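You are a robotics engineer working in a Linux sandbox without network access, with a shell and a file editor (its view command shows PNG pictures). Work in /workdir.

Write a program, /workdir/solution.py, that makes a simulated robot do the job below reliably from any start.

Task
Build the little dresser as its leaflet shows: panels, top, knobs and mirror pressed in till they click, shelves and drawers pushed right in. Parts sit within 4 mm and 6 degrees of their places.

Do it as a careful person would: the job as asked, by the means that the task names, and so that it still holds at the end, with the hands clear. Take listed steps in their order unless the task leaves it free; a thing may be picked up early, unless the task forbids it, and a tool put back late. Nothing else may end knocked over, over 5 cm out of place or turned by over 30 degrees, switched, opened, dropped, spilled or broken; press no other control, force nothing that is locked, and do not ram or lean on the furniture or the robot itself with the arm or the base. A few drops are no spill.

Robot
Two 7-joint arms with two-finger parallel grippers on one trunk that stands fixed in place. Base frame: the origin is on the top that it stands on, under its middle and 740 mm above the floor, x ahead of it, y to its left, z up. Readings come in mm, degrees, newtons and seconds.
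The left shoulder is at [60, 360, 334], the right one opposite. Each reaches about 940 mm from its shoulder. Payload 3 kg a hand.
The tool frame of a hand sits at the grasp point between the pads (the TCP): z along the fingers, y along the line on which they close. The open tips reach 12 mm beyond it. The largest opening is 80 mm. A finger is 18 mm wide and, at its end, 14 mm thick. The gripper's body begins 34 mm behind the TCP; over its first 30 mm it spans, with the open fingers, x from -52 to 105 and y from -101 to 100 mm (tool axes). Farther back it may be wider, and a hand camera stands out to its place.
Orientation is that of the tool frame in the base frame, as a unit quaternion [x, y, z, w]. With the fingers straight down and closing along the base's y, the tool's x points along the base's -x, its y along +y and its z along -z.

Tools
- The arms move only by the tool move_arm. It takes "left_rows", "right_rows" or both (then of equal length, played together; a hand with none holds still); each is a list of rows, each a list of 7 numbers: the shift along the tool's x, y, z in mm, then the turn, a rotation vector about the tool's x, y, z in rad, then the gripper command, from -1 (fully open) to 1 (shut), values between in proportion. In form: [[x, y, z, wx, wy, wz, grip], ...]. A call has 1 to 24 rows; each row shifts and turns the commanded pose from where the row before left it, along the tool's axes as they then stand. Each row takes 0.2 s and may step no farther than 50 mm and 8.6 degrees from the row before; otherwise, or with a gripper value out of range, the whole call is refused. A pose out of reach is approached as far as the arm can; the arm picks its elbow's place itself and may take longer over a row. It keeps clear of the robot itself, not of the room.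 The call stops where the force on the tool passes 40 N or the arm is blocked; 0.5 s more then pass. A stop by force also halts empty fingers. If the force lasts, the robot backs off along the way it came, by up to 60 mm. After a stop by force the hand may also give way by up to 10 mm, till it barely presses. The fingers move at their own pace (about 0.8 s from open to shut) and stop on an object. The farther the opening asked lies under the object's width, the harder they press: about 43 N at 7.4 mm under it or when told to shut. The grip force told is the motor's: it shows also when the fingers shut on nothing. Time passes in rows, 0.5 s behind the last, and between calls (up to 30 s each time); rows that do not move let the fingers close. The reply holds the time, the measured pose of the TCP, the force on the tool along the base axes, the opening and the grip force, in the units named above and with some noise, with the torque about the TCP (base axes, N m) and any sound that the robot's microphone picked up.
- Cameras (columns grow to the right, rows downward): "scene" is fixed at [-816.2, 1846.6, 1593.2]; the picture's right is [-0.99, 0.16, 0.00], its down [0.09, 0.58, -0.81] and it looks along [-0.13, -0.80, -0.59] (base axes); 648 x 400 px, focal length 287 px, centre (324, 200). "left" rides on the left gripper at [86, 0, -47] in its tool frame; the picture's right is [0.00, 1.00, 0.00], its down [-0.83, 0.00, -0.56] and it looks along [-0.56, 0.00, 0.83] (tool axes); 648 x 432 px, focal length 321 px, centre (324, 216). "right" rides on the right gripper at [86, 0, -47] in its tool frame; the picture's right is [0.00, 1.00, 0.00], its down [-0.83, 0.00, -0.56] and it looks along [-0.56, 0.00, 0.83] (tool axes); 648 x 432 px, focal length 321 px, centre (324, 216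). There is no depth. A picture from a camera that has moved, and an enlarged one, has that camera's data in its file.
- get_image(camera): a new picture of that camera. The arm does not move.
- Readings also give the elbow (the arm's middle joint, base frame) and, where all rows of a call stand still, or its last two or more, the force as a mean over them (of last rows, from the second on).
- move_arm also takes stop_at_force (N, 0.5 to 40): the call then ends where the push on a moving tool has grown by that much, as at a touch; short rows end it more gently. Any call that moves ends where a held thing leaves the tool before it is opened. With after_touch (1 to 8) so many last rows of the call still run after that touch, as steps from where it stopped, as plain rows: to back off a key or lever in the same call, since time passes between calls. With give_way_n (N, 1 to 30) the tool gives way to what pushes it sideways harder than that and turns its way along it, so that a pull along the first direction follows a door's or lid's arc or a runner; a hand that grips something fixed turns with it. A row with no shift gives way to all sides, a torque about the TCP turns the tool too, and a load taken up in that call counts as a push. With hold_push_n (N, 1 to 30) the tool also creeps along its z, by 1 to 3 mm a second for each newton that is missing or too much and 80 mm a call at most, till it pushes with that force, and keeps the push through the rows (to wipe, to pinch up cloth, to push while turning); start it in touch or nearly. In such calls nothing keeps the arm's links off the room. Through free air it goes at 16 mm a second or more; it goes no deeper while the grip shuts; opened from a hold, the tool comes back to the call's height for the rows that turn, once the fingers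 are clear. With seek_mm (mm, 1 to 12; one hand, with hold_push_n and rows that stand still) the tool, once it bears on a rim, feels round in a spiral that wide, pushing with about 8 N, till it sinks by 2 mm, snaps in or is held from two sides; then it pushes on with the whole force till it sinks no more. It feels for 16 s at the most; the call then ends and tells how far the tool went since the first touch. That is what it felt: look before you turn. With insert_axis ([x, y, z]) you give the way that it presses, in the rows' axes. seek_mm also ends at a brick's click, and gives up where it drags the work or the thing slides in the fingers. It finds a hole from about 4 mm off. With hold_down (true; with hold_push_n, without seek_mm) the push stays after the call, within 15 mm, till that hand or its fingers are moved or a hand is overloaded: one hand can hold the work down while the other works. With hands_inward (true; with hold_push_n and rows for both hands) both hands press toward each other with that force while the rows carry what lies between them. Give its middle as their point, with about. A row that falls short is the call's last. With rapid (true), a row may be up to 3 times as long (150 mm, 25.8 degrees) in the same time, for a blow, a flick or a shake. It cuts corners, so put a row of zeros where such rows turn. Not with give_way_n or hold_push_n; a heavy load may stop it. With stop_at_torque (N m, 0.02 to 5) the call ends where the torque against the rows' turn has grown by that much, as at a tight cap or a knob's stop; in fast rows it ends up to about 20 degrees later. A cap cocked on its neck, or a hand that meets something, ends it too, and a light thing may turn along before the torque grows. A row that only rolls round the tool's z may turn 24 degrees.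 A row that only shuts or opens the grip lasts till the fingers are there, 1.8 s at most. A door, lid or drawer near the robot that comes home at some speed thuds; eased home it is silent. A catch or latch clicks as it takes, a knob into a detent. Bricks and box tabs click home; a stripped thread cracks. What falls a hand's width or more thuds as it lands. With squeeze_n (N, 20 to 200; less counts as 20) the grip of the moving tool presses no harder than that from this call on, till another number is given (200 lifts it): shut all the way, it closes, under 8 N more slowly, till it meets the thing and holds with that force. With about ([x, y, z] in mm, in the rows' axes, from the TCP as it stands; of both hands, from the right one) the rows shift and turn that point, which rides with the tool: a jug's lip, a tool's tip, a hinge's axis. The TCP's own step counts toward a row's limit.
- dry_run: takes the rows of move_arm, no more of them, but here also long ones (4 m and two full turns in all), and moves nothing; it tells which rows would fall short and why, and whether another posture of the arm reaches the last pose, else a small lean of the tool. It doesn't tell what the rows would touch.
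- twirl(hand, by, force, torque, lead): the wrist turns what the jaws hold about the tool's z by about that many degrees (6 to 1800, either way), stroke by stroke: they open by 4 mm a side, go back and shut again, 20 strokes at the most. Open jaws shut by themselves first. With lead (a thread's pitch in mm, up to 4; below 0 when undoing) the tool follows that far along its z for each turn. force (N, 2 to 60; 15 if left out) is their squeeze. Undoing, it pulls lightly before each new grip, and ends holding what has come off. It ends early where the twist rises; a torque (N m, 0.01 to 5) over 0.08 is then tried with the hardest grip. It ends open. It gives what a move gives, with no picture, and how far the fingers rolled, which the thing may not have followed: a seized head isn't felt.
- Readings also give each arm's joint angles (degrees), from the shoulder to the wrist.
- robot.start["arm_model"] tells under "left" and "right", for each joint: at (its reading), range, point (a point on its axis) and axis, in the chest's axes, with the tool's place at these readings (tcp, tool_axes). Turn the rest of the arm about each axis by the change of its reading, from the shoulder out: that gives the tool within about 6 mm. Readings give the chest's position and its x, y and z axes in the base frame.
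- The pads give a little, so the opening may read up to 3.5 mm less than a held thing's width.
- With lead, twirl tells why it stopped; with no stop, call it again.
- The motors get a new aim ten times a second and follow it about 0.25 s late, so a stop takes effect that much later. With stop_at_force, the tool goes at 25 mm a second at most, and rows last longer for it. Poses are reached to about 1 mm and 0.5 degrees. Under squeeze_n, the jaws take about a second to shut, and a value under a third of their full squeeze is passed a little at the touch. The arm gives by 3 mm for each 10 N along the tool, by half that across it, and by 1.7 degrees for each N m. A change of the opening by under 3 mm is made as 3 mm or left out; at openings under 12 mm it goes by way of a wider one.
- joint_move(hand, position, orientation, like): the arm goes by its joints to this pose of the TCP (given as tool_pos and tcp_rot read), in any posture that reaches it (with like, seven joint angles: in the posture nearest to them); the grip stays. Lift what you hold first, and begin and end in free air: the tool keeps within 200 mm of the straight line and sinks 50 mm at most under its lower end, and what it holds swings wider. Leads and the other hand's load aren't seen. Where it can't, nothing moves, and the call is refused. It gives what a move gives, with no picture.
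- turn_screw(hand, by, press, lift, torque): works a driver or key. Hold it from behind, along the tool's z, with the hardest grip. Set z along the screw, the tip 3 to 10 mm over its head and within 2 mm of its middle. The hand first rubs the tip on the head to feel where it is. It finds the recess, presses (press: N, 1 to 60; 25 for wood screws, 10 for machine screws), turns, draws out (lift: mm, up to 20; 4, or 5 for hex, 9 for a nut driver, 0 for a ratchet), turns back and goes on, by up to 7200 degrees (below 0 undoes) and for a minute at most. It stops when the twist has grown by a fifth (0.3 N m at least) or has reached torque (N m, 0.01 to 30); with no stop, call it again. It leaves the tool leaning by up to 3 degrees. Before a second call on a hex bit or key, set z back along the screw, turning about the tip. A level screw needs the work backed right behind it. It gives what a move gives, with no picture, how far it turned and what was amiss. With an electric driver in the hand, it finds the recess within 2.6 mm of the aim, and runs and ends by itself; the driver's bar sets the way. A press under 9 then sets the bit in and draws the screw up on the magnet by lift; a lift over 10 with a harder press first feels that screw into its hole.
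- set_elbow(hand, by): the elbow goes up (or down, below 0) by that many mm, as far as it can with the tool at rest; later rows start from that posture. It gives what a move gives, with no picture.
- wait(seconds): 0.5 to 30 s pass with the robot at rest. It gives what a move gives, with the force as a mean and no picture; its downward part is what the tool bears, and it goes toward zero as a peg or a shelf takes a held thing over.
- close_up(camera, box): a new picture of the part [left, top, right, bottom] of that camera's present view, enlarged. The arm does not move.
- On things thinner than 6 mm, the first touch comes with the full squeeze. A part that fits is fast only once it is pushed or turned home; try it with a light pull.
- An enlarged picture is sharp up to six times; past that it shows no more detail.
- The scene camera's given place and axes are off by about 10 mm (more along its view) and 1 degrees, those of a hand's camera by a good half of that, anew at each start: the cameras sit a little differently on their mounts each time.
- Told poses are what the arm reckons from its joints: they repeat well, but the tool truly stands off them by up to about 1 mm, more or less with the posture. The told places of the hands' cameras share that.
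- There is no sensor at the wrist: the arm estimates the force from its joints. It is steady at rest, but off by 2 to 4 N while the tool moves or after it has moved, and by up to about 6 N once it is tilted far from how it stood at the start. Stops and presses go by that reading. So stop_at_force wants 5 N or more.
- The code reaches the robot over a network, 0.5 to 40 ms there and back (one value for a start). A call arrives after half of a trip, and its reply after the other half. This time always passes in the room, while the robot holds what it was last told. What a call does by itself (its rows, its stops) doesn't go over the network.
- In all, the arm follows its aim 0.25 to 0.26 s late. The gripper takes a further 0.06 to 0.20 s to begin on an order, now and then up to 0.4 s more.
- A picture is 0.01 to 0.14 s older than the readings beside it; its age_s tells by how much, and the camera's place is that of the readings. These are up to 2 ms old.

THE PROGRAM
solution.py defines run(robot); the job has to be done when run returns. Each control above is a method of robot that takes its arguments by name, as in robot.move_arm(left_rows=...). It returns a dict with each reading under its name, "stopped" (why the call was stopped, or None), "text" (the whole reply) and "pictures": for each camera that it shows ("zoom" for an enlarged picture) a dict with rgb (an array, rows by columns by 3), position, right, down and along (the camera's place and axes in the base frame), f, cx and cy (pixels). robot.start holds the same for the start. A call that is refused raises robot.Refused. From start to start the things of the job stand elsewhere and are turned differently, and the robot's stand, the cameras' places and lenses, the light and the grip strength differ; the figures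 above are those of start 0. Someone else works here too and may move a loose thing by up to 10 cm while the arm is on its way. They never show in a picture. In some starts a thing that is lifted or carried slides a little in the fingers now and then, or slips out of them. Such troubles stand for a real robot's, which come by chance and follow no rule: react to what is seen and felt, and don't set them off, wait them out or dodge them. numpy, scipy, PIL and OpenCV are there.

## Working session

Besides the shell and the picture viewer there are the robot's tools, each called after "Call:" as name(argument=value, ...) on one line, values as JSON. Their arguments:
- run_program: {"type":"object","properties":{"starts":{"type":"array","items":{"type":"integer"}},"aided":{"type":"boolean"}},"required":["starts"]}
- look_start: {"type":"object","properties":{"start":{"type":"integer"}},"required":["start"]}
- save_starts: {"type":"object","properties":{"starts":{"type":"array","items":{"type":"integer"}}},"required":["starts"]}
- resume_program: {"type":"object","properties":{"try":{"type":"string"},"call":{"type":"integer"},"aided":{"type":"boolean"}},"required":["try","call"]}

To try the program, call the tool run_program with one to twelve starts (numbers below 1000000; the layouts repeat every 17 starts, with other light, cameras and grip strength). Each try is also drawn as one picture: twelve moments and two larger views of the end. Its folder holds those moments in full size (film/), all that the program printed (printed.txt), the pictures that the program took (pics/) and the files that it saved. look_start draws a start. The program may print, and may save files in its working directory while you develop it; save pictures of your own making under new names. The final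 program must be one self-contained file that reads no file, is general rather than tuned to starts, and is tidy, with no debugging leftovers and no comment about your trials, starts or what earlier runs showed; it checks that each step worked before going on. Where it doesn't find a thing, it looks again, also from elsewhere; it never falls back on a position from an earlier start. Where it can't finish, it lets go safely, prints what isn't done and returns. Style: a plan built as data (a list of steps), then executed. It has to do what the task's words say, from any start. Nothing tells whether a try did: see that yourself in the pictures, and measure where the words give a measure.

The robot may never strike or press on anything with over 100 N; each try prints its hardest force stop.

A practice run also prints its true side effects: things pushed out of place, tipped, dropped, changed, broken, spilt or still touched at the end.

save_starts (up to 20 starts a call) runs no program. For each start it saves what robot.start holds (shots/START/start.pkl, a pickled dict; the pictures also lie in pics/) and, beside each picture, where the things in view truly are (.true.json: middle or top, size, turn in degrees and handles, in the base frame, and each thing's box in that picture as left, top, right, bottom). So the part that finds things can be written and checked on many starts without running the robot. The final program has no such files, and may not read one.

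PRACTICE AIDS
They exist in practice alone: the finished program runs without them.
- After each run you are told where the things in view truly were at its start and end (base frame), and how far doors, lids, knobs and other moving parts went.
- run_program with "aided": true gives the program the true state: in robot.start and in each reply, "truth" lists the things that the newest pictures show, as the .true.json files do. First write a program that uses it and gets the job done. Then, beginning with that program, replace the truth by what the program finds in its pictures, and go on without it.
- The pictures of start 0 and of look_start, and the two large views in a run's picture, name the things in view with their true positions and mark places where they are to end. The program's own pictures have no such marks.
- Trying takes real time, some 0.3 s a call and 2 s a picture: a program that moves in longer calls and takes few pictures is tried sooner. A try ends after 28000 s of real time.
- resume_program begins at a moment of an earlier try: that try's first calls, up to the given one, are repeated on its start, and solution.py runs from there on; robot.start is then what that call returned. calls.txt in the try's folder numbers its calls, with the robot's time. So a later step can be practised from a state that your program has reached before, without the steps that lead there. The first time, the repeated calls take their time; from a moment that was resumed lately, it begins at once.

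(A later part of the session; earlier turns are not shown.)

```bash
cd /workdir && cat src/edge.py src/see.py
```

```text
def hidden(eye, points, things):
    """Which points lie behind a box of things, a list of (shape, pose), as seen from eye."""
    out = np.zeros(len(points), bool)
    for shape, T in things:
        e = apply(inv(T), eye)
        d = (apply(inv(T), points) - e)[:, None] + 1e-9
        t0, t1 = (shape.boxes[:, 0] + 0.12 - e) / d, (shape.boxes[:, 1] - 0.12 - e) / d
        near, far = np.minimum(t0, t1).max(2), np.maximum(t0, t1).min(2)
        out |= ((near < far) & (near < 1) & (far > 0)).any(1)
    return out


def told_pose(picture):
    return pose(picture["position"], Rot.from_matrix(np.array([picture[k] for k in ("right", "down", "along")]).T).as_matrix())


class View:
    """One picture. told is its camera's pose by the arm's readings, and mount the true pose in that frame."""

    def __init__(self, picture, told, mount=np.eye(4), blinds=(), tint=None):
        self.told, self.T = told, told @ mount
        self.f, self.centre = picture["f"], np.array([picture["cx"], picture["cy"]]) - 0.5
        self.rgb, self.blinds, self.tint = np.asarray(picture["rgb"]), list(blinds), tint
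        self.size = np.array(self.rgb.shape[1::-1])
        self.tone = cv2.GaussianBlur(np.log(self.rgb.astype(np.float32) + 25), (0, 0), 0.8)

    def remount(self, mount):
        self.T = self.told @ mount

    def project(self, points, T=None):
        p = apply(inv(self.T if T is None else T), points)
        return self.centre + self.f * p[..., :2] / np.maximum(p[..., 2:], 1)

    def meets(self, pixels, z):
        """The points at height z that pixels show."""
        rays = (pixels - self.centre) / self.f @ self.T[:3, :2].T + self.T[:3, 2]
        return self.T[:3, 3] + rays * (z - self.T[2, 3]) / rays[..., 2:]

    def inside(self, pixels, border=3):
        return ((pixels > border) & (pixels < self.size - 1 - np.array(border))).all(-1)

    def edges(self, pixels, normals, reach):
        """Edge strength (0 to 1) at the peaks across each point, in half pixels, and the peaks' offsets."""
        steps = np.arange(-2 * reach - 3, 2 * reach + 4) / 2
        across = pixels[:, None] + steps[:, None] * normals[:, None]
        tangent = (normals[:, ::-1] * (1, -1))[:, None]
        tone = sum(cv2.remap(self.tone, (across + s * tangent).astype(np.float32), None, cv2.INTER_LINEAR,
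                             borderMode=cv2.BORDER_REPLICATE) for s in (-3, -1.5, 0, 1.5, 3)) / 5
        g = np.linalg.norm(tone[:, 4:] - tone[:, :-4], axis=2)
        before, here, after = g[:, :-2], g[:, 1:-1], g[:, 2:]
        strength = np.where((here > before) & (here >= after), here ** 2 / (here ** 2 + 0.07 ** 2), 0)
        return strength, steps[3:-3] + np.clip(0.25 * (before - after) / np.minimum(before - 2 * here + after, -1e-9), -0.25, 0.25)


def outline(shape, T, view, others, pivot=np.eye(4)):
    """The edge points of a shape that a view shows: indices, pixels, normals, and pixels per unit of twist."""
    eye = view.T[:3, 3]
    facing = turn("z", np.degrees(np.arctan2(*apply(inv(T), eye)[1::-1]))) if shape.round else HERE
    points = apply(facing, shape.points)
    world = apply(T, points)
    pixels = view.project(world)
    along = view.project(world + 0.1 * shape.tangents @ (T @ facing)[:3, :3].T) - pixels
    seen = np.flatnonzero(view.inside(pixels) & (np.linalg.norm(along, axis=1) > 0.02 * view.f / np.linalg.norm(world - eye, axis=1)))
    seen = seen[~hidden(eye, world[seen], [(shape, T @ facing), *others, *view.blinds])]
    normals = unit(along[seen])[:, ::-1] * (-1, 1)
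    moved = [view.project(apply(T @ pivot @ twist(0.01 * e) @ inv(pivot), points[seen])) - pixels[seen] for e in np.eye(6)]
    return seen, pixels[seen], normals, 100 * (np.array(moved) * normals).sum(2).T


class Fit:
    """The pose near T at which a shape's edges lie on those of the views.

    spread gives the doubt about T along and about the axes of pivot, a frame on the shape (mm, degrees; 0 is certain).
    score is the share of the visible edges that were found, weight the same but less where those are few,
    and proof how many were found beyond what chance gives."""

    def __init__(self, shape, T, views, spread, others=(), pivot=np.eye(4)):
        self.shape, self.T, self.views, self.others, self.pivot = shape, T, views, list(others), pivot
        self.spread = np.array(spread, float)
        self.score, self.weight, self.proof, self.matches = 0.0, 0.0, 0.0, []
        self.offset = np.zeros(6)
        if self.search():
            for width in (2.5, 1.5, 1.0, 0.7):
                self.refine(width)

    def advance(self, step):
        self.offset = self.offset + step
        self.T = self.T @ self.pivot @ twist(step * self.spread) @ inv(self.pivot)

    def search(self):
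        """Cross-entropy search for the twist that brings most edge points onto edges."""
        lines = [(view, *outline(self.shape, self.T, view, self.others, self.pivot)[1:]) for view in self.views]
        lines = [line for line in lines if len(line[1])]
        if sum(len(line[1]) for line in lines) < 12:
            return False
        J = np.vstack([line[3] for line in lines]) * self.spread
        reach = int(np.clip(2.5 * np.percentile(np.linalg.norm(J, axis=1), 90), 4, 90))
        peaks = np.vstack([view.edges(pixels, normals, reach)[0] for view, pixels, normals, _ in lines]).astype(np.float32)
        rng = np.random.default_rng(0)
        tries, step = rng.normal(size=(3000, 6)), 0.5
        for _ in range(7):
            blur = max(0.7, 0.12 * step * reach)
            field = np.max([np.roll(peaks, k, 1) * np.exp(-k * k / 8 / blur ** 2) for k in range(-int(4 * blur), int(4 * blur) + 1)], 0)
            column = np.clip(np.rint(2 * (tries @ J.T + reach)).astype(int), 0, 4 * reach)
            gain = field[np.arange(len(J)), column].mean(1) - 0.004 * (tries ** 2 * (self.spread > 0)).sum(1)
            best = tries[np.argsort(-gain)[:25]]
            tries = np.vstack([best, np.repeat(best, 30, 0) + step * rng.normal(size=(750, 6)) * rng.uniform(0, 1, (750, 6))])
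            step *= 0.6
        self.advance(best[0])
        return True

    def refine(self, width):
        """A robust least squares step to the nearest edges."""
        self.matches, rows = [], []
        for view in self.views:
            seen, pixels, normals, J = outline(self.shape, self.T, view, self.others, self.pivot)
            if len(seen):
                strength, at = view.edges(pixels, normals, 5)
                merit = strength * np.exp(-0.5 * (at / (1.5 * width)) ** 2)
                k = np.arange(len(seen)), merit.argmax(1)
                self.matches.append((view, self.shape.points[seen], pixels + at[k][:, None] * normals, normals, merit[k]))
                rows.append(np.c_[J * self.spread, at[k], merit[k]])
        if not rows:
            return
        rows = np.vstack(rows)
        J, gap, merit, step = rows[:, :6], rows[:, 6], rows[:, 7], np.zeros(6)
        for _ in range(4):
            w = 0.5 * merit / (1 + ((gap - J @ step) / width) ** 2)
            H = J.T @ (J * w[:, None]) + np.eye(6)
            step = np.linalg.solve(H, J.T @ (w * gap) - self.offset)
        self.advance(step)
        self.score, self.weight, self.proof = merit.mean(), merit.sum() / (len(merit) + 15), (merit - 0.45).sum()


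def calibrate(fits, T):
    """From fits of one part that rests on the table at about T: the true pose of the camera in its told frame, and of the part."""
    matches = [m for fit in fits for m in fit.matches]
    moved = lambda x: shift(*T[:3, 3]) @ twist(x) @ shift(*-T[:3, 3]) @ T

    def misfit(x):
        gaps = [((view.project(apply(moved(x[6:12]), points), view.told @ twist(x[:6]) @ twist(wobble)) - pixels) * normals).sum(1) * merit
                for wobble, (view, points, pixels, normals, merit) in zip(x[12:].reshape(-1, 6), matches)]
        gaps = np.concatenate(gaps)
        return np.r_[gaps / (1 + gaps ** 2) ** 0.25, x / prior]

    prior = np.r_[[10] * 3, [1] * 3, 50, 50, 0.3, 0.05, 0.05, 20, np.tile([0.3] * 3 + [0.05] * 3, len(matches))]
    x = least_squares(misfit, np.zeros(len(prior)), x_scale=prior).x
    return twist(x[:6]), moved(x[6:12])


# ---------------------------------------------------------------- finding things by their colour

def chroma(rgb):
    """Logarithms of red over green, of blue over green, and of green."""
    r, g, b = np.moveaxis(np.log(cv2.GaussianBlur(np.asarray(rgb, np.float32), (0, 0), 0.7) + 4), -1, 0)
    return np.dstack([r - g, b - g, g])


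def table_tint(views):
    """The chroma of the table's wood, which fills most of these views."""
    c = np.vstack([chroma(view.rgb)[::4, ::4].reshape(-1, 3) for view in views])
    c = c[(c[:, 0] - c[:, 1] > 0.25) & (c[:, 1] < -0.1) & (c[:, 2] > 3.8)]
    return np.median(c, 0)


def colours(view):
    """How much each pixel is of each colour (0 to 1), judged against the table's wood."""
    red, blue, light = np.moveaxis(chroma(view.rgb) - view.tint, -1, 0)
    warm = red + 0.5 * blue
    over = lambda value, level, soft: np.clip(0.5 + (value - level) / soft, 0, 1).astype(np.float32)
    pale, cold = over(blue - 0.1 * light, 0.12, 0.06), over(blue - warm, 0.42, 0.1)
    return {"wood": over(-np.abs(warm), -0.05, 0.03) * (1 - pale) * over(blue, -0.17, 0.06),
            "brown": over(warm, 0.055, 0.04) * over(-warm, -0.24, 0.1) * over(-blue, -0.24, 0.08) * over(blue, -0.2, 0.1),
            "white": pale * (1 - cold) * over(-np.abs(warm + 0.01), -0.07, 0.04) * over(light, -0.7, 0.3),
            "grey": pale,
            "blue": cold,
            "pink": over(warm, 0.24, 0.1) * over(blue, 0.15, 0.1),
            "gold": over(-blue, 0.16, 0.1) * over(-warm, -0.08, 0.06)}


def silhouettes(view, bodies, border):
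    """The pixels that the bodies cover, with a border (mm) round them."""
    mask = np.zeros(view.rgb.shape[:2], np.uint8)
    for shape, T in bodies:
        for box in shape.boxes:
            corners = apply(T, list(itertools.product(*(box + [[-border], [border]]).T)))
            if apply(inv(view.T), corners)[:, 2].max() > 20:
                cv2.fillConvexPoly(mask, cv2.convexHull(view.project(corners).clip(-9000, 9000).astype(np.int32)), 1)
    return mask > 0


class Chart:
    """The table from above, in square cells, as several views show it. The bodies known pass for bare table."""

    def __init__(self, views, low, high, cell, known=()):
        self.views, self.cell = views, cell
        self.x, self.y = np.meshgrid(*[np.arange(a, b, cell) for a, b in zip(low, high)], indexing="ij")
        self.steep = np.array([(1 + ((self.x - x) ** 2 + (self.y - y) ** 2) / z ** 2) ** -6 for x, y, z in (v.T[:3, 3] for v in views)])
        self.colours = [colours(view) for view in views]
        for view, shares in zip(views, self.colours):
            explained, blind = silhouettes(view, known, 4), silhouettes(view, view.blinds, 3)
            for name, share in shares.items():
                share[explained], share[blind] = 0.7 * (name == "wood"), np.nan

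    def layer(self, names, z):
        """For each view, how much the cells at height z show of these colours; not a number where it does not see them."""
        layers = []
        for view, shares in zip(self.views, self.colours):
            pixels = view.project(np.dstack([self.x, self.y, np.full(self.x.shape, z)])).astype(np.float32)
            share = sum(shares[name] for name in names.split()).clip(0, 1)
            layers.append(cv2.remap(share, pixels, None, cv2.INTER_LINEAR, borderValue=float("nan")))
        return np.array(layers)

    def vote(self, layers):
        """The mean of the views, the steep ones counting most; a half where none sees."""
        weights = np.where(np.isnan(layers), 0, self.steep)
        return ((weights * np.nan_to_num(layers)).sum(0) + 0.001) / (weights.sum(0) + 0.002)

    def footprints(self, names, heights):
        """From 1 where the column over a cell has these colours to -1 where it has not."""
        return 2 * np.min([self.vote(self.layer(names, z)) for z in heights], 0).astype(np.float32) - 1

    def match(self, patterns, yaws, count):
        """The best places (score, pose) for patterns: each colours, heights, and rectangles (x span, y span, sign) drawn in order."""
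        patterns = [(self.footprints(names, heights), boxes) for names, heights, boxes in patterns]
        reach = int(max(np.hypot(np.abs(x).max(), np.abs(y).max()) for _, boxes in patterns for x, y, _ in boxes) / self.cell) + 1
        u, v = self.cell * np.mgrid[-reach:reach + 1, -reach:reach + 1]
        best, turned = np.full(self.x.shape, -1.0), np.zeros(self.x.shape)
        for yaw in yaws:
            c, s = np.cos(np.radians(yaw)), np.sin(np.radians(yaw))
            score = 0
            for chart, boxes in patterns:
                kernel = np.zeros(u.shape, np.float32)
                for (x0, x1), (y0, y1), weight in boxes:
                    kernel[(c * u + s * v >= x0) & (c * u + s * v < x1) & (c * v - s * u >= y0) & (c * v - s * u < y1)] = weight
                for part in (kernel > 0, kernel < 0):
                    kernel[part] /= np.abs(kernel[part]).sum()
                score = score + cv2.filter2D(chart, -1, kernel / np.abs(kernel).sum(), borderType=cv2.BORDER_CONSTANT) / len(patterns)
            turned[score > best] = yaw
            best = np.maximum(best, score)
        peaks = np.argwhere(best == ndimage.maximum_filter(best, reach + 1))
        peaks = sorted(map(tuple, peaks), key=lambda k: -best[k])[:count]
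        return [(best[k], shift(self.x[k], self.y[k]) @ turn("z", turned[k])) for k in peaks]


def patch(x, y, rim=12.0):
    """The pattern of a rectangle with something else round it."""
    return [((x[0] - rim, x[1] + rim), (y[0] - rim, y[1] + rim), -1), (x, y, 1)]



# ---------------------------------------------------------------- finding a part in any attitude

def strays(view, names, alike):
    """How much each pixel is of these colours, and the pixels of them that the bodies alike do not explain."""
    shares = colours(view)
    share = sum(shares[name] for name in names.split()).clip(0, 1)
    stray = (share > 0.5) & ~silhouettes(view, alike + view.blinds, 4)
    return share, cv2.morphologyEx(stray.astype(np.uint8), cv2.MORPH_OPEN, np.ones((3, 3)))


def patches(view, names, alike, radius, is_clutter, place):
    """Lines of sight to where stray pixels off the clutter fill some of a disc of this radius; first those near a place."""
    stray, size = strays(view, names, alike)[1].astype(np.float32), radius * view.f / view.T[2, 3]
    pixels = np.argwhere(stray)
    stray[tuple(pixels[is_clutter(view.meets(pixels[:, ::-1], 10))].T)] = 0
    share = cv2.GaussianBlur(stray, (0, 0), 0.5 * size)
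    peaks = np.argwhere((share == ndimage.maximum_filter(share, int(2 * size))) & (share > 0.04))
    peaks = sorted(peaks, key=lambda k: np.linalg.norm(view.meets(k[::-1], 0)[:2] - place) / 700 - min(share[tuple(k)], 0.25))
    return [np.array([view.meets(k[::-1], z) for z in (0, 130)]) for k in peaks]


def guesses(shape, names, views, alike, others, ends, chains=10):
    """Poses, between two points or so, in which a shape lies on pixels of its colours and covers the stray ones."""
    rng, middle, half = np.random.default_rng(0), shape.middle, shape.half
    points = rng.permutation(shape.skin(half.max() / 4) - middle)[:60]
    clues = []
    for view in views:
        share, stray = strays(view, names, alike)
        share = cv2.GaussianBlur(np.maximum(share, 0.4 * silhouettes(view, others + view.blinds, 0)).astype(np.float32), (0, 0), 2)
        pixels = rng.permutation(np.argwhere(stray)[:, ::-1])[:60]
        clues.append((view, np.pad(share, 1, constant_values=0.3), np.c_[(pixels - view.centre) / view.f, np.ones(len(pixels))] @ view.T[:3, :3].T))

    def merit(Ts):
        world = carried(Ts, points)
        total = np.minimum(world[..., 2].min(1) + 1, 0) / 20
        for view, share, rays in clues:
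            u, v = np.moveaxis(np.clip(view.project(world) + 1.5, 0, view.size + 1).astype(int), -1, 0)
            eye, along = (view.T[:3, 3] - Ts[:, :3, 3])[:, None] @ Ts[:, :3, :3], rays @ Ts[:, :3, :3] + 1e-9
            t0, t1 = (-half - 1 - eye) / along, (half + 1 - eye) / along
            total += (share[v, u].mean(1) + (np.minimum(t0, t1).max(2) < np.maximum(t0, t1).min(2)).sum(1) / max(len(rays), 1)) / len(clues)
        return total

    def scattered(Ts, size):
        steps = size * rng.normal(size=(len(Ts), 6)) * rng.uniform(size=(len(Ts), 6))
        Ts = Ts.copy()
        Ts[:, :3, 3] += steps[:, :3] * (half.max() / 2 + 8)
        Ts[:, :3, :3] = Ts[:, :3, :3] @ Rot.from_rotvec(0.8 * steps[:, 3:]).as_matrix()
        return Ts

    found = []
    for _ in range(chains):
        Ts = np.tile(HERE, (500, 1, 1))
        Ts[:, :3, :3], Ts[:, :3, 3] = Rot.from_quat(rng.normal(size=(500, 4))).as_matrix(), rng.permutation(np.linspace(*ends, 500))
        for size in np.geomspace(1, 0.05, 16):
            best = Ts[np.argsort(-merit(Ts))[:8]]
            Ts = np.vstack([best, scattered(np.repeat(best, 25, 0), size)])
        found.append(best[0])
    kept = []
    for T in np.array(found)[np.argsort(-merit(np.array(found)))]:
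        if not any(apart(T, other) < 6 and np.abs(np.diag(inv(other) @ T)).min() > 0.99 for other in kept):
            kept.append(T)
    return [T @ flip @ shift(*-middle) for T in kept[:5] for flip in (HERE, turn("x", 180), DOWN, turn("z", 180))]
```

```bash
cd /workdir && cat src/hand.py
```

```text
# ---------------------------------------------------------------- moving a hand

def skin_balls(bodies, spacing, radius=0.0):
    points = np.vstack([np.empty((0, 3))] + [apply(T, shape.skin(spacing)) for shape, T in bodies])
    points = points[np.unique(np.rint(1.5 * points / spacing), axis=0, return_index=True)[1]] if radius else points
    return np.c_[points, np.full(len(points), radius)]


class Hand:
    """One arm with its gripper and its camera."""

    def __init__(self, cell, name):
        self.cell, self.robot, self.room, self.name = cell, cell.robot, cell.room, name
        start = cell.reading
        self.arm = Arm(start["arm_model"][name], start["chest position"], start["chest axes"])
        self.aim, self.opening, self.mount = self.T, 80.0, np.eye(4)
        self.rest = np.radians([0, -50, 0, 92, 0, 110, 0])
        self.rng, self.barred, self.busy = np.random.default_rng(1), [], False
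        picture = start["pictures"].get(name) or self.robot.get_image(camera=name)["pictures"][name]
        self.lens = View(picture, told_pose(picture))
        self.camera, self.tint = inv(self.T) @ self.lens.told, None

    def read(self, key):
        return np.array(self.cell.reading[f"{self.name}_{key}"], float)

    @property
    def T(self):
        return pose(self.read("tool_pos"), Rot.from_quat(self.read("tcp_rot")).as_matrix())

    @property
    def q(self):
        return np.radians(self.read("joint angles"))

    @property
    def width(self):
        return float(self.read("grip_width"))

    @property
    def held(self):
        return next((thing for thing in self.room.things if thing.parent is self), None)

    @property
    def other(self):
        return next(hand for hand in self.cell.hands if hand is not self)

    # -- pictures

    def look(self, points=None, border=12.0):
        """A picture: the whole, or enlarged to show the points with a border (mm) round them."""
        size, eye, zoom = self.lens.size, self.T @ self.camera @ self.mount, 1.0
        if points is not None:
            pixels = self.lens.project(points, eye)
            pad = border * self.lens.f / np.linalg.norm(points - eye[:3, 3], axis=1).min()
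            low, high = np.clip([pixels.min(0) - pad, pixels.max(0) + pad], 0, size)
            zoom = min(6.0, (size / np.maximum(high - low, 1)).min())
        if zoom < 1.15:
            picture = self.robot.get_image(camera=self.name)["pictures"][self.name]
        else:
            extent = np.ceil(size[1] / zoom / 2) * np.array([2 * size[0] / size[1], 2])
            corner = np.clip((low + high - extent) // 2, 0, size - extent)
            picture = self.robot.close_up(camera=self.name, box=np.r_[corner, corner + extent].astype(int).tolist())["pictures"]["zoom"]
        told = told_pose(picture)
        told[:3, 3] = self.T[:3, 3] - told[:3, :3] @ inv(self.camera)[:3, 3]
        blinds = [(FINGER, hand.T @ turn("z", a) @ shift(y=hand.width / 2)) for a in (0, 180) for hand in (self, self.other)]
        return View(picture, told, self.mount, blinds + [(GRIPPER, self.other.T)], self.tint)

    def overlook(self, x, y, height):
        """Brings the camera over a place on the table, looking down. Tells whether it could."""
        options = []
        for yaw, aside in itertools.product((90, 270, 0, 180), (0, 0.25)):
            eye = shift(x, y) @ turn("z", yaw) @ turn("x", 180 + np.degrees(aside)) @ shift(z=-height)
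            T = eye @ inv(self.camera)
            if len(options) < 2 and self.fits([T, T], self.opening, load=self.room.riders(self), margin=25) > 0:
                options += [(cost + 8 * aside + (yaw % 180 == 0), q, T) for cost, q in self.postures([T], self.room.riders(self))[:1]]
        return self.take_up(options)

    def watch(self, target, bearings, slopes, beside=None):
        """Brings the camera to look at a point past the other arm, along one of these bearings and slopes. Tells whether it could."""
        options, load, neighbour = [], self.room.riders(self), self.neighbour(beside)
        for bearing, slope, roll in itertools.product(bearings, slopes, (0, 90, 270)):
            T = shift(*target) @ turn("z", bearing - 90) @ turn("x", -90 - slope) @ turn("z", roll) @ shift(z=-350) @ inv(self.camera)
            sight = np.c_[apply(T @ self.camera, np.outer(range(0, 280, 30), (0, 0, 1))), np.full(10, 20)]
            if len(options) < 3 and ball_gap(sight, neighbour) > 0 and self.fits([T, T], self.opening, load=load, margin=25) > 0:
                options += [(cost + len(options), q, T) for cost, q in self.postures([T], load, beside=beside)[:1]]
        return self.take_up(options)

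    def take_up(self, options):
        """Goes to the cheapest of the options (cost, posture, pose) that it can. Tells whether there was one."""
        for cost, q, T in sorted(options, key=lambda option: option[0]):
            with suppress(Unreachable):
                self.enter([T], [(cost, q)])
                return True
        return False

    # -- straight moves

    def rows(self, poses):
        steps = [inv(A) @ B for A, B in zip([self.aim] + poses, poses)]
        return [[*step[:3, 3].tolist(), *Rot.from_matrix(step[:3, :3]).as_rotvec().tolist(), 1 - self.opening / 40] for step in steps]

    def move(self, *poses, step=40.0, angle=8.0, **options):
        """Straight through the poses. Tells whether the way was free."""
        poses = trace([self.aim, *poses], step, angle)[1:]
        for k in range(0, len(poses), 24):
            reply = self.cell.call("move_arm", **{self.name + "_rows": self.rows(poses[k:k + 24])}, **options)
            self.aim = self.T if reply["stopped"] else poses[k:k + 24][-1]
            if reply["stopped"]:
                return False
        return True

    def glide(self, *poses, **options):
        """A move that has to get through."""
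        if not self.move(*poses, **options) or np.linalg.norm((self.T - poses[-1])[:3, 3]) > 8:
            self.aim = self.T
            raise Trouble(f"the {self.name} hand did not get where it should")

    def can_follow(self, poses):
        return "every row is in reach" in self.robot.dry_run(**{self.name + "_rows": self.rows(poses)})["text"]

    def settle(self, goal, tip=np.eye(4), tolerance=0.3):
        """Corrects the aim till the frame tip, which rides on the tool, reads as it should."""
        for _ in range(5):
            error = untwist(inv(self.T @ tip) @ goal @ tip)
            if np.abs(error).max() < tolerance:
                break
            self.move(self.aim @ tip @ twist(error) @ inv(tip), step=6)

    def open(self, opening, **options):
        self.opening = float(np.clip(opening, 0, 80))
        self.move(self.aim, **options)

    # -- clearance

    def body(self, q, load):
        """The balls round the arm, from the upper arm out, and those round the hand and its load."""
        T, *links = self.arm.links(q)
        return *links, placed(T, ROUGH_BALLS), placed(T, load)

    def elbow_room(self, q, load, neighbour):
        """For postures q, the least gap between the arm's own parts, and to the balls neighbour."""
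        upper, lower, wrist, hand, load = self.body(q, load)
        end = np.concatenate([wrist, hand, load], 1)
        arm, fixed = np.concatenate([upper[:, 2:], lower, wrist, hand], 1), np.vstack([MAST, self.other.arm.column])
        gaps = [ball_gap(np.concatenate([wrist, hand], 1), self.arm.column), ball_gap(end, upper), ball_gap(lower, self.arm.column) + 15,
                ball_gap(np.concatenate([hand[:, :-3], load], 1), lower) + 10, ball_gap(arm, fixed) - 12,
                ball_gap(load, np.vstack([fixed, self.arm.column])) + 20, ball_gap(np.concatenate([arm, load], 1), neighbour) - 30]
        return np.min(gaps, 0)

    def neighbour(self, q=None):
        """The balls round the other arm and its load, in a posture or else parked."""
        other = self.other
        balls = other.body((other.rest if q is None else q)[None], skin_balls(self.room.riders(other), 40, 15))
        return np.concatenate(balls, 1)[0]

    def fits(self, poses, opening, near=(), load=(), skip=(), margin=2.0):
        """What the hand and its load have to spare along the poses: they may come right up to the things near, and keep margin from others."""
        poses = trace(poses, 12, 5)
        balls = placed(poses, np.vstack([HAND_BALLS, finger_balls(opening)]))
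        far = self.room.bodies([self, *near, *skip])
        close = [(t.shape, t.T) for t in self.room.things if any(t.rides_on(n) for n in near) and not any(t.rides_on(s) for s in skip)]
        spare = min(self.room.gap(balls, far, lift=margin + 1).min() - margin, self.room.gap(balls, close, False).min() + 0.5)
        if len(load) and spare > 0:
            spare = min(spare, self.room.gap(placed(poses, skin_balls(load, 15)), far, lift=60).min() - margin / 2)
        return spare

    def follow(self, ways, seeds, load=(), skip=(), beside=None):
        """For ways (n, k, 4, 4): which of them the arm can follow from which first postures, and at what cost."""
        arm, which = self.arm, np.repeat(np.arange(len(ways)), seeds)
        q = self.rng.uniform(arm.lo, arm.hi, (len(which), 7))
        q[:, 0] = np.arctan2(*(ways[which, -1, :2, 3] - arm.points[0, :2]).T[::-1]) * arm.axes[0, 2] + self.rng.uniform(-1.3, 1.3, len(q))
        q[0] = self.q
        q, good = arm.solve(ways[which, -1], q, 28, 0.3)
        kept = np.flatnonzero(good)[np.unique(np.c_[which, np.rint(q / 0.2)][good], axis=0, return_index=True)[1]]
        which, way = which[kept], q[kept, None]
        for k in range(ways.shape[1])[-2::-1]:
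            if len(which):
                q, good = arm.solve(ways[which, k], way[:, 0], 6)
                good &= (np.abs(q - way[:, 0]).max(1) < 0.6) & (arm.slack(q) > 4)
                which, way = which[good], np.concatenate([q[:, None], way], 1)[good]
        if not len(which):
            return []
        bodies, load, neighbour = self.room.bodies([self, *skip]), skin_balls(load, 40, 10), self.neighbour(beside)
        margin = 10 if self.room.need < 2 else 3
        spare = [np.minimum(self.room.gap(np.concatenate(arm.links(q)[2:], 1), bodies) - 8, self.elbow_room(q, load, neighbour) - margin)
                 for q in np.array_split(way.reshape(-1, 7), 1 + way.size // 3000)]
        spare, slack, first = np.concatenate(spare).reshape(len(way), -1).min(1), arm.slack(way).min(1), way[:, 0]
        cost = 20 / (spare.clip(0, 30) + 8) + 20 / slack.clip(1, 30) + 0.15 * np.abs(first - self.q).sum(1) + 0.3 * np.abs(first[:, 2])
        return [(which[k], cost[k], first[k]) for k in np.argsort(cost) if spare[k] > 0 and slack[k] > 4]

    def postures(self, poses, load=(), skip=(), beside=None):
        """(cost, posture) for those postures at the first pose from which the arm can follow the others, best first."""
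        if any(apart(T, poses[0]) < 50 and np.linalg.norm(untwist(inv(T) @ poses[0])[3:]) < 25 for T in self.barred):
            return []
        return [(cost, q) for _, cost, q in self.follow(np.array([trace(poses, 40, 10)]), 48 if self.room.need < 2 else 160, load, skip, beside)]

    def screen(self, places, way, opening, skip):
        """For a way of the tool, given in each of the frames places: the cost of following it, or infinity."""
        ways, costs = places[:, None] @ np.array(way), np.full(len(places), np.inf)
        balls, bodies, kept = np.vstack([HAND_BALLS, finger_balls(opening)[::3]]), self.room.bodies([self, *skip]), np.arange(len(places))
        kept = kept[(np.linalg.norm(ways[:, :, :3, 3] - 300 * ways[:, :, :3, 2] - self.arm.points[0], axis=2) < 800).all(1)]
        for k in np.argsort(ways[0, :, 2, 3]):
            kept = np.concatenate([some[self.room.gap(placed(ways[some, k], balls), bodies, lift=5) > 3] for some in np.array_split(kept, 8)])
        for k, cost, _ in self.follow(ways[kept], 4, skip=skip)[::-1] if len(kept) else []:
            costs[kept[k]] = cost
        return costs

    # -- moves by the joints

    def route(self, goal, margin):
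        """Postures that lead to goal, with straight and free lines in joint space between them."""
        arm, ends = self.arm, np.array([self.q, goal])
        load, bodies, neighbour = skin_balls(self.room.riders(self), 30, 8), self.room.bodies([self]), self.neighbour(self.other.q)

        def clearance(q):
            balls = np.concatenate(self.body(q, load)[1:], 1)
            spare = np.minimum(self.room.gap(balls, bodies), self.elbow_room(q, load, neighbour))
            if self.held and self.held.name == "plinth":
                spare = np.minimum(spare, 1000 * ((arm.chain(q)[0] @ self.held.local)[:, 2, 2] - 0.88))
            return spare

        def free(a, b):
            q = np.linspace(a, b, 2 + int(np.abs(b - a).max() / 0.035))
            eased = at_ends - 3 + 60 * np.abs(q[:, None] - ends).max(2)
            return (clearance(q) >= np.minimum(margin, eased.min(1))).all()

        at_ends, T = clearance(ends), arm.chain(ends)[0]
        if free(*ends):
            return ends
        raised = [arm.solve(shift(z=z) @ T, ends)[0] for z in (60, 140, 250)]
        blends = self.rng.uniform(size=(400, 7))
        blends = blends * raised[2][0] + (1 - blends) * raised[2][1] + self.rng.normal(size=(400, 7)) * self.rng.uniform(0.1, 1, (400, 1))
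        nodes = np.vstack(raised + [blends.clip(arm.lo + 0.15, arm.hi - 0.15)])
        nodes = np.vstack([ends, nodes[(clearance(nodes) > margin) & (arm.slack(nodes) > 5)][:70]])
        length = np.linalg.norm((nodes[:, None] - nodes) * (2, 2, 1.5, 1.5, 0.7, 0.7, 0.4), axis=2) ** 1.2 + 0.5
        checked = set()
        for _ in range(250):
            distance, before = dijkstra(length, indices=1, return_predecessors=True)
            if not np.isfinite(distance[0]):
                break
            path = [0]
            while path[-1] != 1:
                path.append(before[path[-1]])
            for a, b in zip(path, path[1:]):
                if (a, b) not in checked and not free(nodes[a], nodes[b]):
                    length[a, b] = length[b, a] = 0
                    break
                checked.add((a, b))
            else:
                return nodes[path]
        return None

    def travel(self, goal):
        """Through free air to a posture, in hops so short that the robot takes them straight. Tells whether it got there."""
        for margin in (30, 30, 18, 10):
            route = self.route(goal, margin)
            if route is not None and all(self.hop(q) for a, b in zip(route, route[1:]) for q in
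                                         np.linspace(a, b, 2 + int(np.abs(b - a) @ (1, 1, 1, 1, 0.5, 0.5, 0.1) / 1.3))[1:]):
                return True
            self.other.park()
        return False

    def hop(self, q):
        """To a posture nearby: by the joints or, where the robot will not do that, by rows along the same way."""
        poses = list(self.arm.chain(np.linspace(self.q, q, 9))[0][1:])
        try:
            reply = self.cell.call("joint_move", hand=self.name, position=poses[-1][:3, 3].tolist(),
                                   orientation=Rot.from_matrix(poses[-1][:3, :3]).as_quat().tolist(), like=np.degrees(q).tolist())
            self.aim = self.T if reply["stopped"] else poses[-1]
        except self.robot.Refused:
            if not self.can_follow(poses):
                return False
            self.glide(*poses)
            return np.abs(self.q - q).max() < 0.4
        if reply["stopped"]:
            raise Trouble(f"the {self.name} arm was stopped on its way")
        return True

    @contextmanager
    def keeping_still(self):
        """Meanwhile this arm does not make way for the other."""
        was, self.busy = self.busy, True
        try:
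            yield
        finally:
            self.busy = was

    def park(self):
        """Raises the arm out of the way. Tells whether it is there."""
        if np.abs(self.q - self.rest)[:6].max() < 0.3:
            return True
        if self.busy:
            return False
        with self.keeping_still():
            return self.travel(np.r_[self.rest[:6], self.q[6]])

    def enter(self, poses, postures=None):
        """Goes to the first of the poses, in a posture from which the robot will follow the others."""
        for _, q in (postures or self.postures(poses, self.room.riders(self)))[:3]:
            if ball_gap(np.concatenate(self.body(q[None], np.empty((0, 4))), 1), self.neighbour(self.other.q))[0] < 150:
                self.other.park()
            if self.travel(q) and self.move(poses[0]) and (len(poses) < 2 or self.can_follow(poses[1:])):
                return
        self.barred.append(poses[0])
        raise Unreachable(f"the {self.name} arm does not get there")


class Cell:
    """The robot with its two hands, its latest readings, and the room."""

    def __init__(self, robot):
        self.robot, self.reading, self.room, self.sounds = robot, robot.start, Room(), []
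        self.hands = [Hand(self, name) for name in ("left", "right")]

    def call(self, control, **arguments):
        self.reading = getattr(self.robot, control)(**arguments)
        self.sounds += [line for line in self.reading["text"].splitlines() if line.startswith("heard")]
        return self.reading
```

```bash
cd /workdir && cat src/stock.py src/main.py
```

```text
# ---------------------------------------------------------------- what lies on the table

LYING_DRAWER, STANDING_DRAWER = turn("x", 90) @ shift(z=44.45), shift(0, -18.5, 88.9)
LYING_KNOB, KNOB_HOLES = shift(z=8) @ turn("x", 90) @ shift(z=-4), [shift(0, y, 18) for y in (-50, 0, 50)]
UPENDED_SHELF = shift(z=88) @ DOWN
COLOURS = {"plinth": "blue", "back": "blue", "side": "blue", "top": "blue", "shelf": "pink", "drawer": "white", "knob": "gold",
           "mirror": "gold grey", "knob block": "brown", "panel block": "brown", "leaflet": "blue pink white gold brown"}
BLOCK_SLOTS = [("back", shift(0, 102.5, 19)), ("side", shift(0, 61.5, 19)), ("side", shift(0, 20.5, 19)),
               ("shelf", shift(0, -20.5, 5)), ("shelf", shift(0, -61.5, 5)), ("mirror", shift(0, -102.5, 19))]
BOARD = [("blue", (2, 18), patch(span(68), span(54)))]
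PATTERNS = {
    "leaflet": [("white brown blue pink gold", (0,), [(span(230), (-115, 0), -1), (span(210), (-97, 90), 1)]),
                ("white", (0,), [(span(210), (-112, -97), -1), (span(210), (-97, -75), 1)])],
    "plinth": BOARD, "top": BOARD,
    "drawer": [("white", (33,), patch(span(53), span(46), 20))],
    "knob block": [("brown", (3, 17), patch(span(20), span(72)))],
    "panel block": [("brown pink blue gold", (0, 19), patch(span(66), span(118)))]}


def steepest(views, T):
    """The view that shows a place best."""
    def merit(view):
        ring = apply(shift(*T[:2, 3]), [(x, y, 20) for x in (-60, 0, 60) for y in (-60, 0, 60)])
        seen = view.inside(view.project(ring)) & ~hidden(view.T[:3, 3], ring, view.blinds)
        return seen.mean() - 0.3 * np.linalg.norm((view.T - T)[:2, 3]) / view.T[2, 3]
    return max(views, key=merit)


def settled(shape, T, rest, turns, views, others=(), doubt=5.0, swing=3.0):
    """The best fit of a shape that rests on the table at about T, turned by any of turns."""
    fits = [Fit(shape, T @ turn("z", a) @ rest, [steepest(views, T)], (doubt, doubt, 0, 0, 0, swing), others, inv(rest)) for a in turns]
    return max(fits, key=lambda fit: fit.score)


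def bedded(shape, T, angle=2.0, gap=2.0):
    """The pose T, made to rest squarely on the table if it does so within angle and gap. A round shape is turned to have its y up."""
    if shape.round:
        T, angle = T @ turn("z", np.degrees(np.arctan2(-T[2, 0], T[2, 1]))), max(angle, 9)
    up = np.rint(0.7 * T[2, :3])
    lowest = lambda T: apply(T, shape.boxes.reshape(-1, 3))[:, 2].min() - 0.8 * shape.round
    if up @ T[2, :3] < np.cos(np.radians(angle)) or lowest(T) > gap:
        return T
    T = T @ shift(*shape.middle) @ pose(R=Rot.from_rotvec(unit(np.cross(up, T[2, :3]) + 1e-9) * np.arccos(min(up @ T[2, :3], 1))).as_matrix())
    return shift(z=-lowest(T @ shift(*-shape.middle))) @ T @ shift(*-shape.middle)


def locate(shape, names, views, alike, others, line, hints):
    """The best fit of a shape in any attitude, near a line of sight or as one of hints has it. All views but the first are enlarged."""
    def best(starts, doubt, count):
        return sorted((Fit(shape, T, views, [doubt] * 6, others, shift(*shape.middle)) for T in starts), key=lambda fit: -fit.proof)[:count]
    fits = best(guesses(shape, names, views[1:] or views, alike, others, line) + hints, 3, 3)
    middles = [shift(*apply(fit.T, shape.middle)) for fit in fits]
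    resting = [middle @ turn("z", a) @ inv(middle) @ bedded(shape, fit.T, 30, 40) for fit, middle in zip(fits, middles) for a in (0, 90, 180, 270)]
    fits += best([fit.T for fit in fits] + resting, 4, 2)
    return max(fits + best([fit.T for fit in fits], 1.5, 1), key=lambda fit: fit.proof)


class Missing(Trouble):
    """A thing is not where it was. places: where else it may be."""

    def __init__(self, thing, *places):
        super().__init__(f"the {thing.name} is not where it was")
        self.thing, self.places = thing, places


SURVEY = {"left": [(330, 130), (470, 420), (360, 720)], "right": [(330, -130), (470, -400)]}
CALIBRATION = [(-100, 0, 0, 190), (0, 0, 0, 190), (100, 0, 0, 190), (50, -90, 90, 300), (-50, -90, -90, 300)]
SHAPES = {"plinth": PLINTH, "top": TOP, "back": BACK, "side": SIDE, "shelf": SHELF, "drawer": DRAWER, "knob": KNOB, "mirror": MIRROR,
          "leaflet": LEAFLET, "panel block": PANEL_BLOCK, "knob block": KNOB_BLOCK}


class Scout(Cell):
    """Finds the kit, and keeps what is known of it up to date."""

    def add(self, name, T, parent=None):
        self.room.things.append(Thing(name, SHAPES[name], T, parent))
        return self.room.things[-1]

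    def all(self, name):
        return [thing for thing in self.room.things if thing.name == name]

    def survey(self):
        """Looks the table over, calibrates the cameras and takes stock."""
        views = {hand: [] for hand in self.hands}
        for hand in self.hands:
            hand.glide(shift(z=max(0, 380 - hand.T[2, 3])) @ hand.T, stop_at_force=25)
        for aside in ((0, 0), (-70, 90), (50, -90)):
            self.room.things[2:] = [Thing("unknown", Shape().solid((100, 770), span(1500), (0, 200)).solid((360, 770), span(1500), (0, 270)), HERE)]
            for hand in self.hands:
                hand.other.park()
                views[hand] += [hand.look() for place in SURVEY[hand.name] if hand.overlook(*np.add(place, aside), 600)]
                hand.tint = table_tint(views[hand])
                for view in views[hand]:
                    view.tint = hand.tint
            if self.take_stock(sum(views.values(), [])):
                break
        else:
            raise Trouble("the kit is not all there")
        for hand in self.hands[::-1]:
            self.calibrate(hand)
            for view in views[hand]:
                view.remount(hand.mount)
        self.take_stock(sum(views.values(), []))
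        block = self.all("knob block")[0]
        self.measure(block, [self.overlook(block.T[:2, 3]).look(self.room.corners(block))])
        for _ in KNOB_HOLES:
            self.add("knob", *self.find_knob(block))
        for drawer in self.all("drawer"):
            self.face_drawer(drawer)

    def take_stock(self, views):
        """Replaces all that is known by what the views show. Tells whether that is the whole kit."""
        del self.room.things[2:]
        for score, T in Chart(views, (0, -1000), (800, 1400), 4.0).match(PATTERNS["leaflet"], range(-120, -59, 2), 4):
            if score > 0.55:
                fit = Fit(LEAFLET_FACE, T, views, (8, 8, 0, 0, 0, 1.5))
                self.add("leaflet", fit.T if fit.score > 0.45 else T)
        chart = Chart(views, (0, -700), (760, 1100), 3.0, self.room.bodies()[2:])
        places = lambda name, count, least: [T for score, T in chart.match(PATTERNS[name], range(0, 180, 5), count) if score > least]
        boards, drawers, knob_blocks = places("plinth", 2, 0.6), places("drawer", 3, 0.62), places("knob block", 1, 0.5)
        if len(boards) < 2 or len(drawers) < 3 or not knob_blocks:
            return False
        fits = [[settled(shape, T, HERE, (0, 180), views) for shape in (PLINTH, TOP)] for T in boards]
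        plinth, top = max([(fits[0][0], fits[1][1]), (fits[1][0], fits[0][1])], key=lambda pair: pair[0].score + pair[1].score)
        self.dresser = self.add("plinth", plinth.T)
        self.add("top", top.T)
        for T in drawers:
            self.add("drawer", settled(DRAWER, T, LYING_DRAWER, (0, 180), views).T)
        self.add("knob block", settled(KNOB_BLOCK, knob_blocks[0], HERE, (0,), views).T)
        block = self.add("panel block", HERE)
        for name, T in BLOCK_SLOTS:
            self.add(name, T, block)
        starts = [T @ shift(y=y) for T in places("panel block", 2, 0) for y in (-41, -20, 0, 20, 41)]
        fit = max((settled(self.room.whole(block), T, HERE, (0, 180), views, doubt=7) for T in starts), key=lambda fit: fit.score)
        block.put(fit.T)
        self.room.chart_clutter(views, [thing.T[:2, 3] for thing in self.room.things[2:] if thing.name != "leaflet"])
        return min(fit.score + 0.05, plinth.score, top.score) > 0.55

    def calibrate(self, hand):
        """Finds where the hand's camera truly sits, from views of one part from all round."""
        reach = lambda thing: abs(np.linalg.norm(thing.T[:2, 3] - hand.arm.points[0, :2]) - 470) + 150 * (thing.name == "drawer")
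        for thing in sorted(self.all("plinth") + self.all("top") + self.all("drawer"), key=reach):
            middle = shift(*self.room.corners(thing).mean(0)[:2])
            for yaw in range(0, 360, 30):
                poses = [middle @ turn("z", yaw + a) @ shift(x, y, z) @ DOWN for a, x, y, z in CALIBRATION]
                postures = hand.fits(poses, 80, margin=20) > 0 and hand.postures(poses)
                if postures:
                    break
            else:
                continue
            hand.enter(poses, postures)
            views = []
            for T in poses:
                hand.glide(T)
                views.append(hand.look(self.room.corners(thing), 25))
            starts = [middle @ turn("z", a) @ inv(middle) @ thing.T for a in (0, 180)]
            T = max(starts, key=lambda T: sum(Fit(thing.shape, T, [view], (10, 10, 10, 2, 2, 2)).score for view in views))
            for doubt in (10, 1.5, 0.6):
                fits = [Fit(thing.shape, T, [view], np.repeat([doubt, 0.2 * doubt], 3)) for view in views]
                hand.mount, T = calibrate([fit for fit in fits if fit.score > 0.5] or fits, T)
                for view in views:
                    view.remount(hand.mount)
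            if min(Fit(thing.shape, T, [view], np.repeat([0.3, 0.05], 3)).score for view in views) > 0.6:
                return
            hand.mount = HERE
        raise Trouble(f"the {hand.name} camera could not be calibrated")

    def nearest(self, place):
        """The hands, first the one that is better placed to look at a place."""
        return sorted(self.hands, key=lambda hand: 1000 * bool(hand.held) + abs(np.linalg.norm(place - hand.arm.points[0, :2]) - 450))

    def overlook(self, place, height=430):
        """The hand whose camera now looks down on a place."""
        for hand in self.nearest(place):
            if np.linalg.norm((hand.T @ hand.camera @ shift(z=height))[:3, 3] - (*place, 0)) < 30 or hand.overlook(*place, height):
                return hand
        raise Cramped("no camera gets there")

    def around(self, thing):
        """What may hide a thing."""
        return [(shape, T) for shape, T in self.room.bodies([thing])[2:] if apart(T, thing.T) < 350]

    def face_drawer(self, drawer):
        """Tells a drawer's front from its back, in an enlarged picture."""
        corners = self.room.corners(drawer)
        shown = lambda hand: hand.lens.inside(hand.lens.project(corners, hand.T @ hand.camera), (20, 20)).all() and hand.T[2, 3] < 450 \
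            and hand.lens.project(corners, hand.T @ hand.camera)[:, 1].max() < 290
        hand = next(filter(shown, self.hands), None) or self.overlook(corners.mean(0)[:2])
        drawer.put(settled(DRAWER, level(drawer.T @ inv(LYING_DRAWER)), LYING_DRAWER, (0, 90, 180, 270), [hand.look(corners)], self.around(drawer)).T)

    def sweep(self, *places):
        """Hands that look down, one after the other, on these places and then all round the first."""
        ring = [places[0] + aside for aside in ((30, -110), (-60, 110), (30, 220), (-120, -60), (-60, -240))]
        for place in [*places, *ring]:
            try:
                yield self.overlook(np.clip(place, (170, -450), (520, 850))), place
            except Cramped:
                continue

    def find_knob(self, block):
        """A knob that is not yet known, in or near its block: its pose, and the block if it stands in that."""
        known, others = self.all("knob"), self.room.bodies()[2:]
        for hand, place in self.sweep(block.T[:2, 3] + (-40, 0)):
            view = hand.look(np.array([(*place, 0)]), 190)
            hiding = [(thing.shape, thing.T) for thing in self.all("leaflet") + self.all("mirror") + known]
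            size = 16 * view.f / view.T[2, 3]
            gold = cv2.GaussianBlur((colours(view)["gold"] * ~silhouettes(view, hiding + view.blinds, 3)).astype(np.float32), (0, 0), 0.35 * size)
            peaks = np.argwhere((gold == ndimage.maximum_filter(gold, int(1.6 * size))) & (gold > 0.12))
            peaks = [k[::-1] for k in sorted(peaks, key=lambda k: -gold[tuple(k)])[:8]]
            for pixel in sorted(peaks, key=lambda pixel: np.linalg.norm(view.meets(pixel, 8) - block.T[:3, 3])):
                holes = [hole for hole in KNOB_HOLES if np.linalg.norm(view.project(apply(block.T @ hole, (0, 0, 8))) - pixel) < 0.6 * size]
                point = view.meets(pixel, 25 if holes else 8)
                fit = self.knob_at(point, hand.look(point[None], 22), others, *[block.T @ hole for hole in holes])
                log("knob?", point, len(holes), fit.score, fit.T[2, :3])
                if fit.score > 0.42 and all(apart(fit.T, knob.T) > 10 for knob in known):
                    return (inv(block.T) @ fit.T, block) if holes else (fit.T, None)
        raise Trouble("a knob is nowhere to be seen")

    def knob_at(self, point, view, others, hole=None):
        """The best fit of a knob in a hole of its block, or at a point on the table."""
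        if hole is not None:
            return Fit(KNOB, hole, [view], (2, 2, 0, 0, 0, 0), others)
        lying = settled(KNOB, shift(*point[:2]), LYING_KNOB, range(0, 360, 30), [view], others, 2.5, 12)
        upturned = settled(KNOB, shift(*point[:2]), shift(z=14) @ DOWN, [0], [view], others, 2.5, 0)
        return upturned if upturned.score > lying.score + 0.1 else lying

    def measure(self, thing, views, doubt=3.0):
        """Corrects the place of a thing that rests on the table, with all that is fitted to it."""
        before, pivot = thing.T, inv(thing.T) @ shift(*self.room.corners(thing).mean(0))
        for doubt in (doubt, 9):
            spread = (doubt, doubt, 0.3, 0.1, 0.1, (3 if thing.name == "knob" else 0.6) * doubt)
            fit = Fit(self.room.whole(thing), before, views, spread, self.around(thing), pivot)
            log("measure", thing.name, fit.score, fit.offset * fit.spread)
            if fit.score > (0.42 if "knob" in thing.name else 0.5):
                thing.put(fit.T)
                if apart(before @ pivot, fit.T @ pivot) > 9:
                    raise Trouble(f"the {thing.name} has shifted")
                return
        raise Missing(thing)

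    def adjust(self, part, view, spread, starts=()):
        """Corrects how a part sits in its block or in the dresser, as it was or as one of starts has it. Tells whether it is there."""
        fit = max((Fit(part.shape, T, [view], spread, self.around(part)) for T in starts or [part.T]), key=lambda fit: fit.weight)
        log("adjust", part.name, fit.score, fit.offset * fit.spread)
        if fit.score > 0.42:
            part.put(fit.T, part.parent)
        return fit.score > 0.42

    def company(self, thing):
        """The colours of a thing with what is fitted to it, the bodies that may show the same colours, and all other bodies."""
        names = {name for part in self.room.things[2:] if part.rides_on(thing) for name in COLOURS[part.name].split()}
        known = [other for other in self.room.things[2:] if not other.rides_on(thing)]
        alike = [(other.shape, other.T) for other in known if names & {"grey", *COLOURS[other.name].split()}]
        columns = [(COLUMN, shift(*hand.arm.points[0, :2])) for hand in self.hands]
        return " ".join(names), alike + columns, [(other.shape, other.T) for other in known]

    def find_again(self, thing, *places):
        """Looks for a thing that has been moved or dropped, where it was last and at these places."""
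        shape, (names, alike, others), tried = self.room.whole(thing), self.company(thing), []
        slots = [self.all("panel block")[0].T @ T for name, T in BLOCK_SLOTS if name == thing.name]
        for hand, place in self.sweep(self.room.corners(thing).mean(0)[:2], *places):
            hand.open(hand.opening if hand.held else 80)
            view = hand.look(np.array([(*place, 0)]), 150 + 2 * shape.half.max())
            lines = patches(view, names, alike, shape.half.max(), self.room.is_clutter, place)
            for line in [line for line in lines if all(np.linalg.norm(line[0] - point) > shape.half.max() / 2 for point in tried)][:2]:
                tried.append(line[0])
                hints = [T for T in slots if apart(T, shift(*line[0])) < 100]
                fit = locate(shape, names, [view] + self.look_round(line, np.linalg.norm(shape.half) + 15), alike, others, line, hints)
                log("again", thing.name, line[0], len(fit.views), fit.score, fit.proof, untwist(fit.T))
                if fit.score > 0.5 and fit.proof > 20:
                    upended = thing.name == "shelf" and fit.T[2, 2] < 0
                    thing.astray = True
                    return thing.put(bedded(shape, fit.T @ UPENDED_SHELF if upended else fit.T))
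        raise Trouble(f"the {thing.name} is nowhere to be seen")

    def look_round(self, points, border):
        """Enlarged pictures of the points, from three sides if the arms get there."""
        views, target = [], points.mean(0)
        for bearing in (0, 110, -110):
            hand = next((hand for hand in self.nearest(target[:2]) if hand.watch(target, np.add(bearing, (0, -30, 30)), [68])), None)
            views += [hand.look(points, border)] if hand else []
        return views


def run(robot):
    builder = Builder(robot)
    for k, step in enumerate(PLAN):
        if not builder.attempt(step):
            builder.give_up()
            print("Not done:", "; ".join(step.words for step in PLAN[k:]))
            return
    print("The dresser is built.")
```

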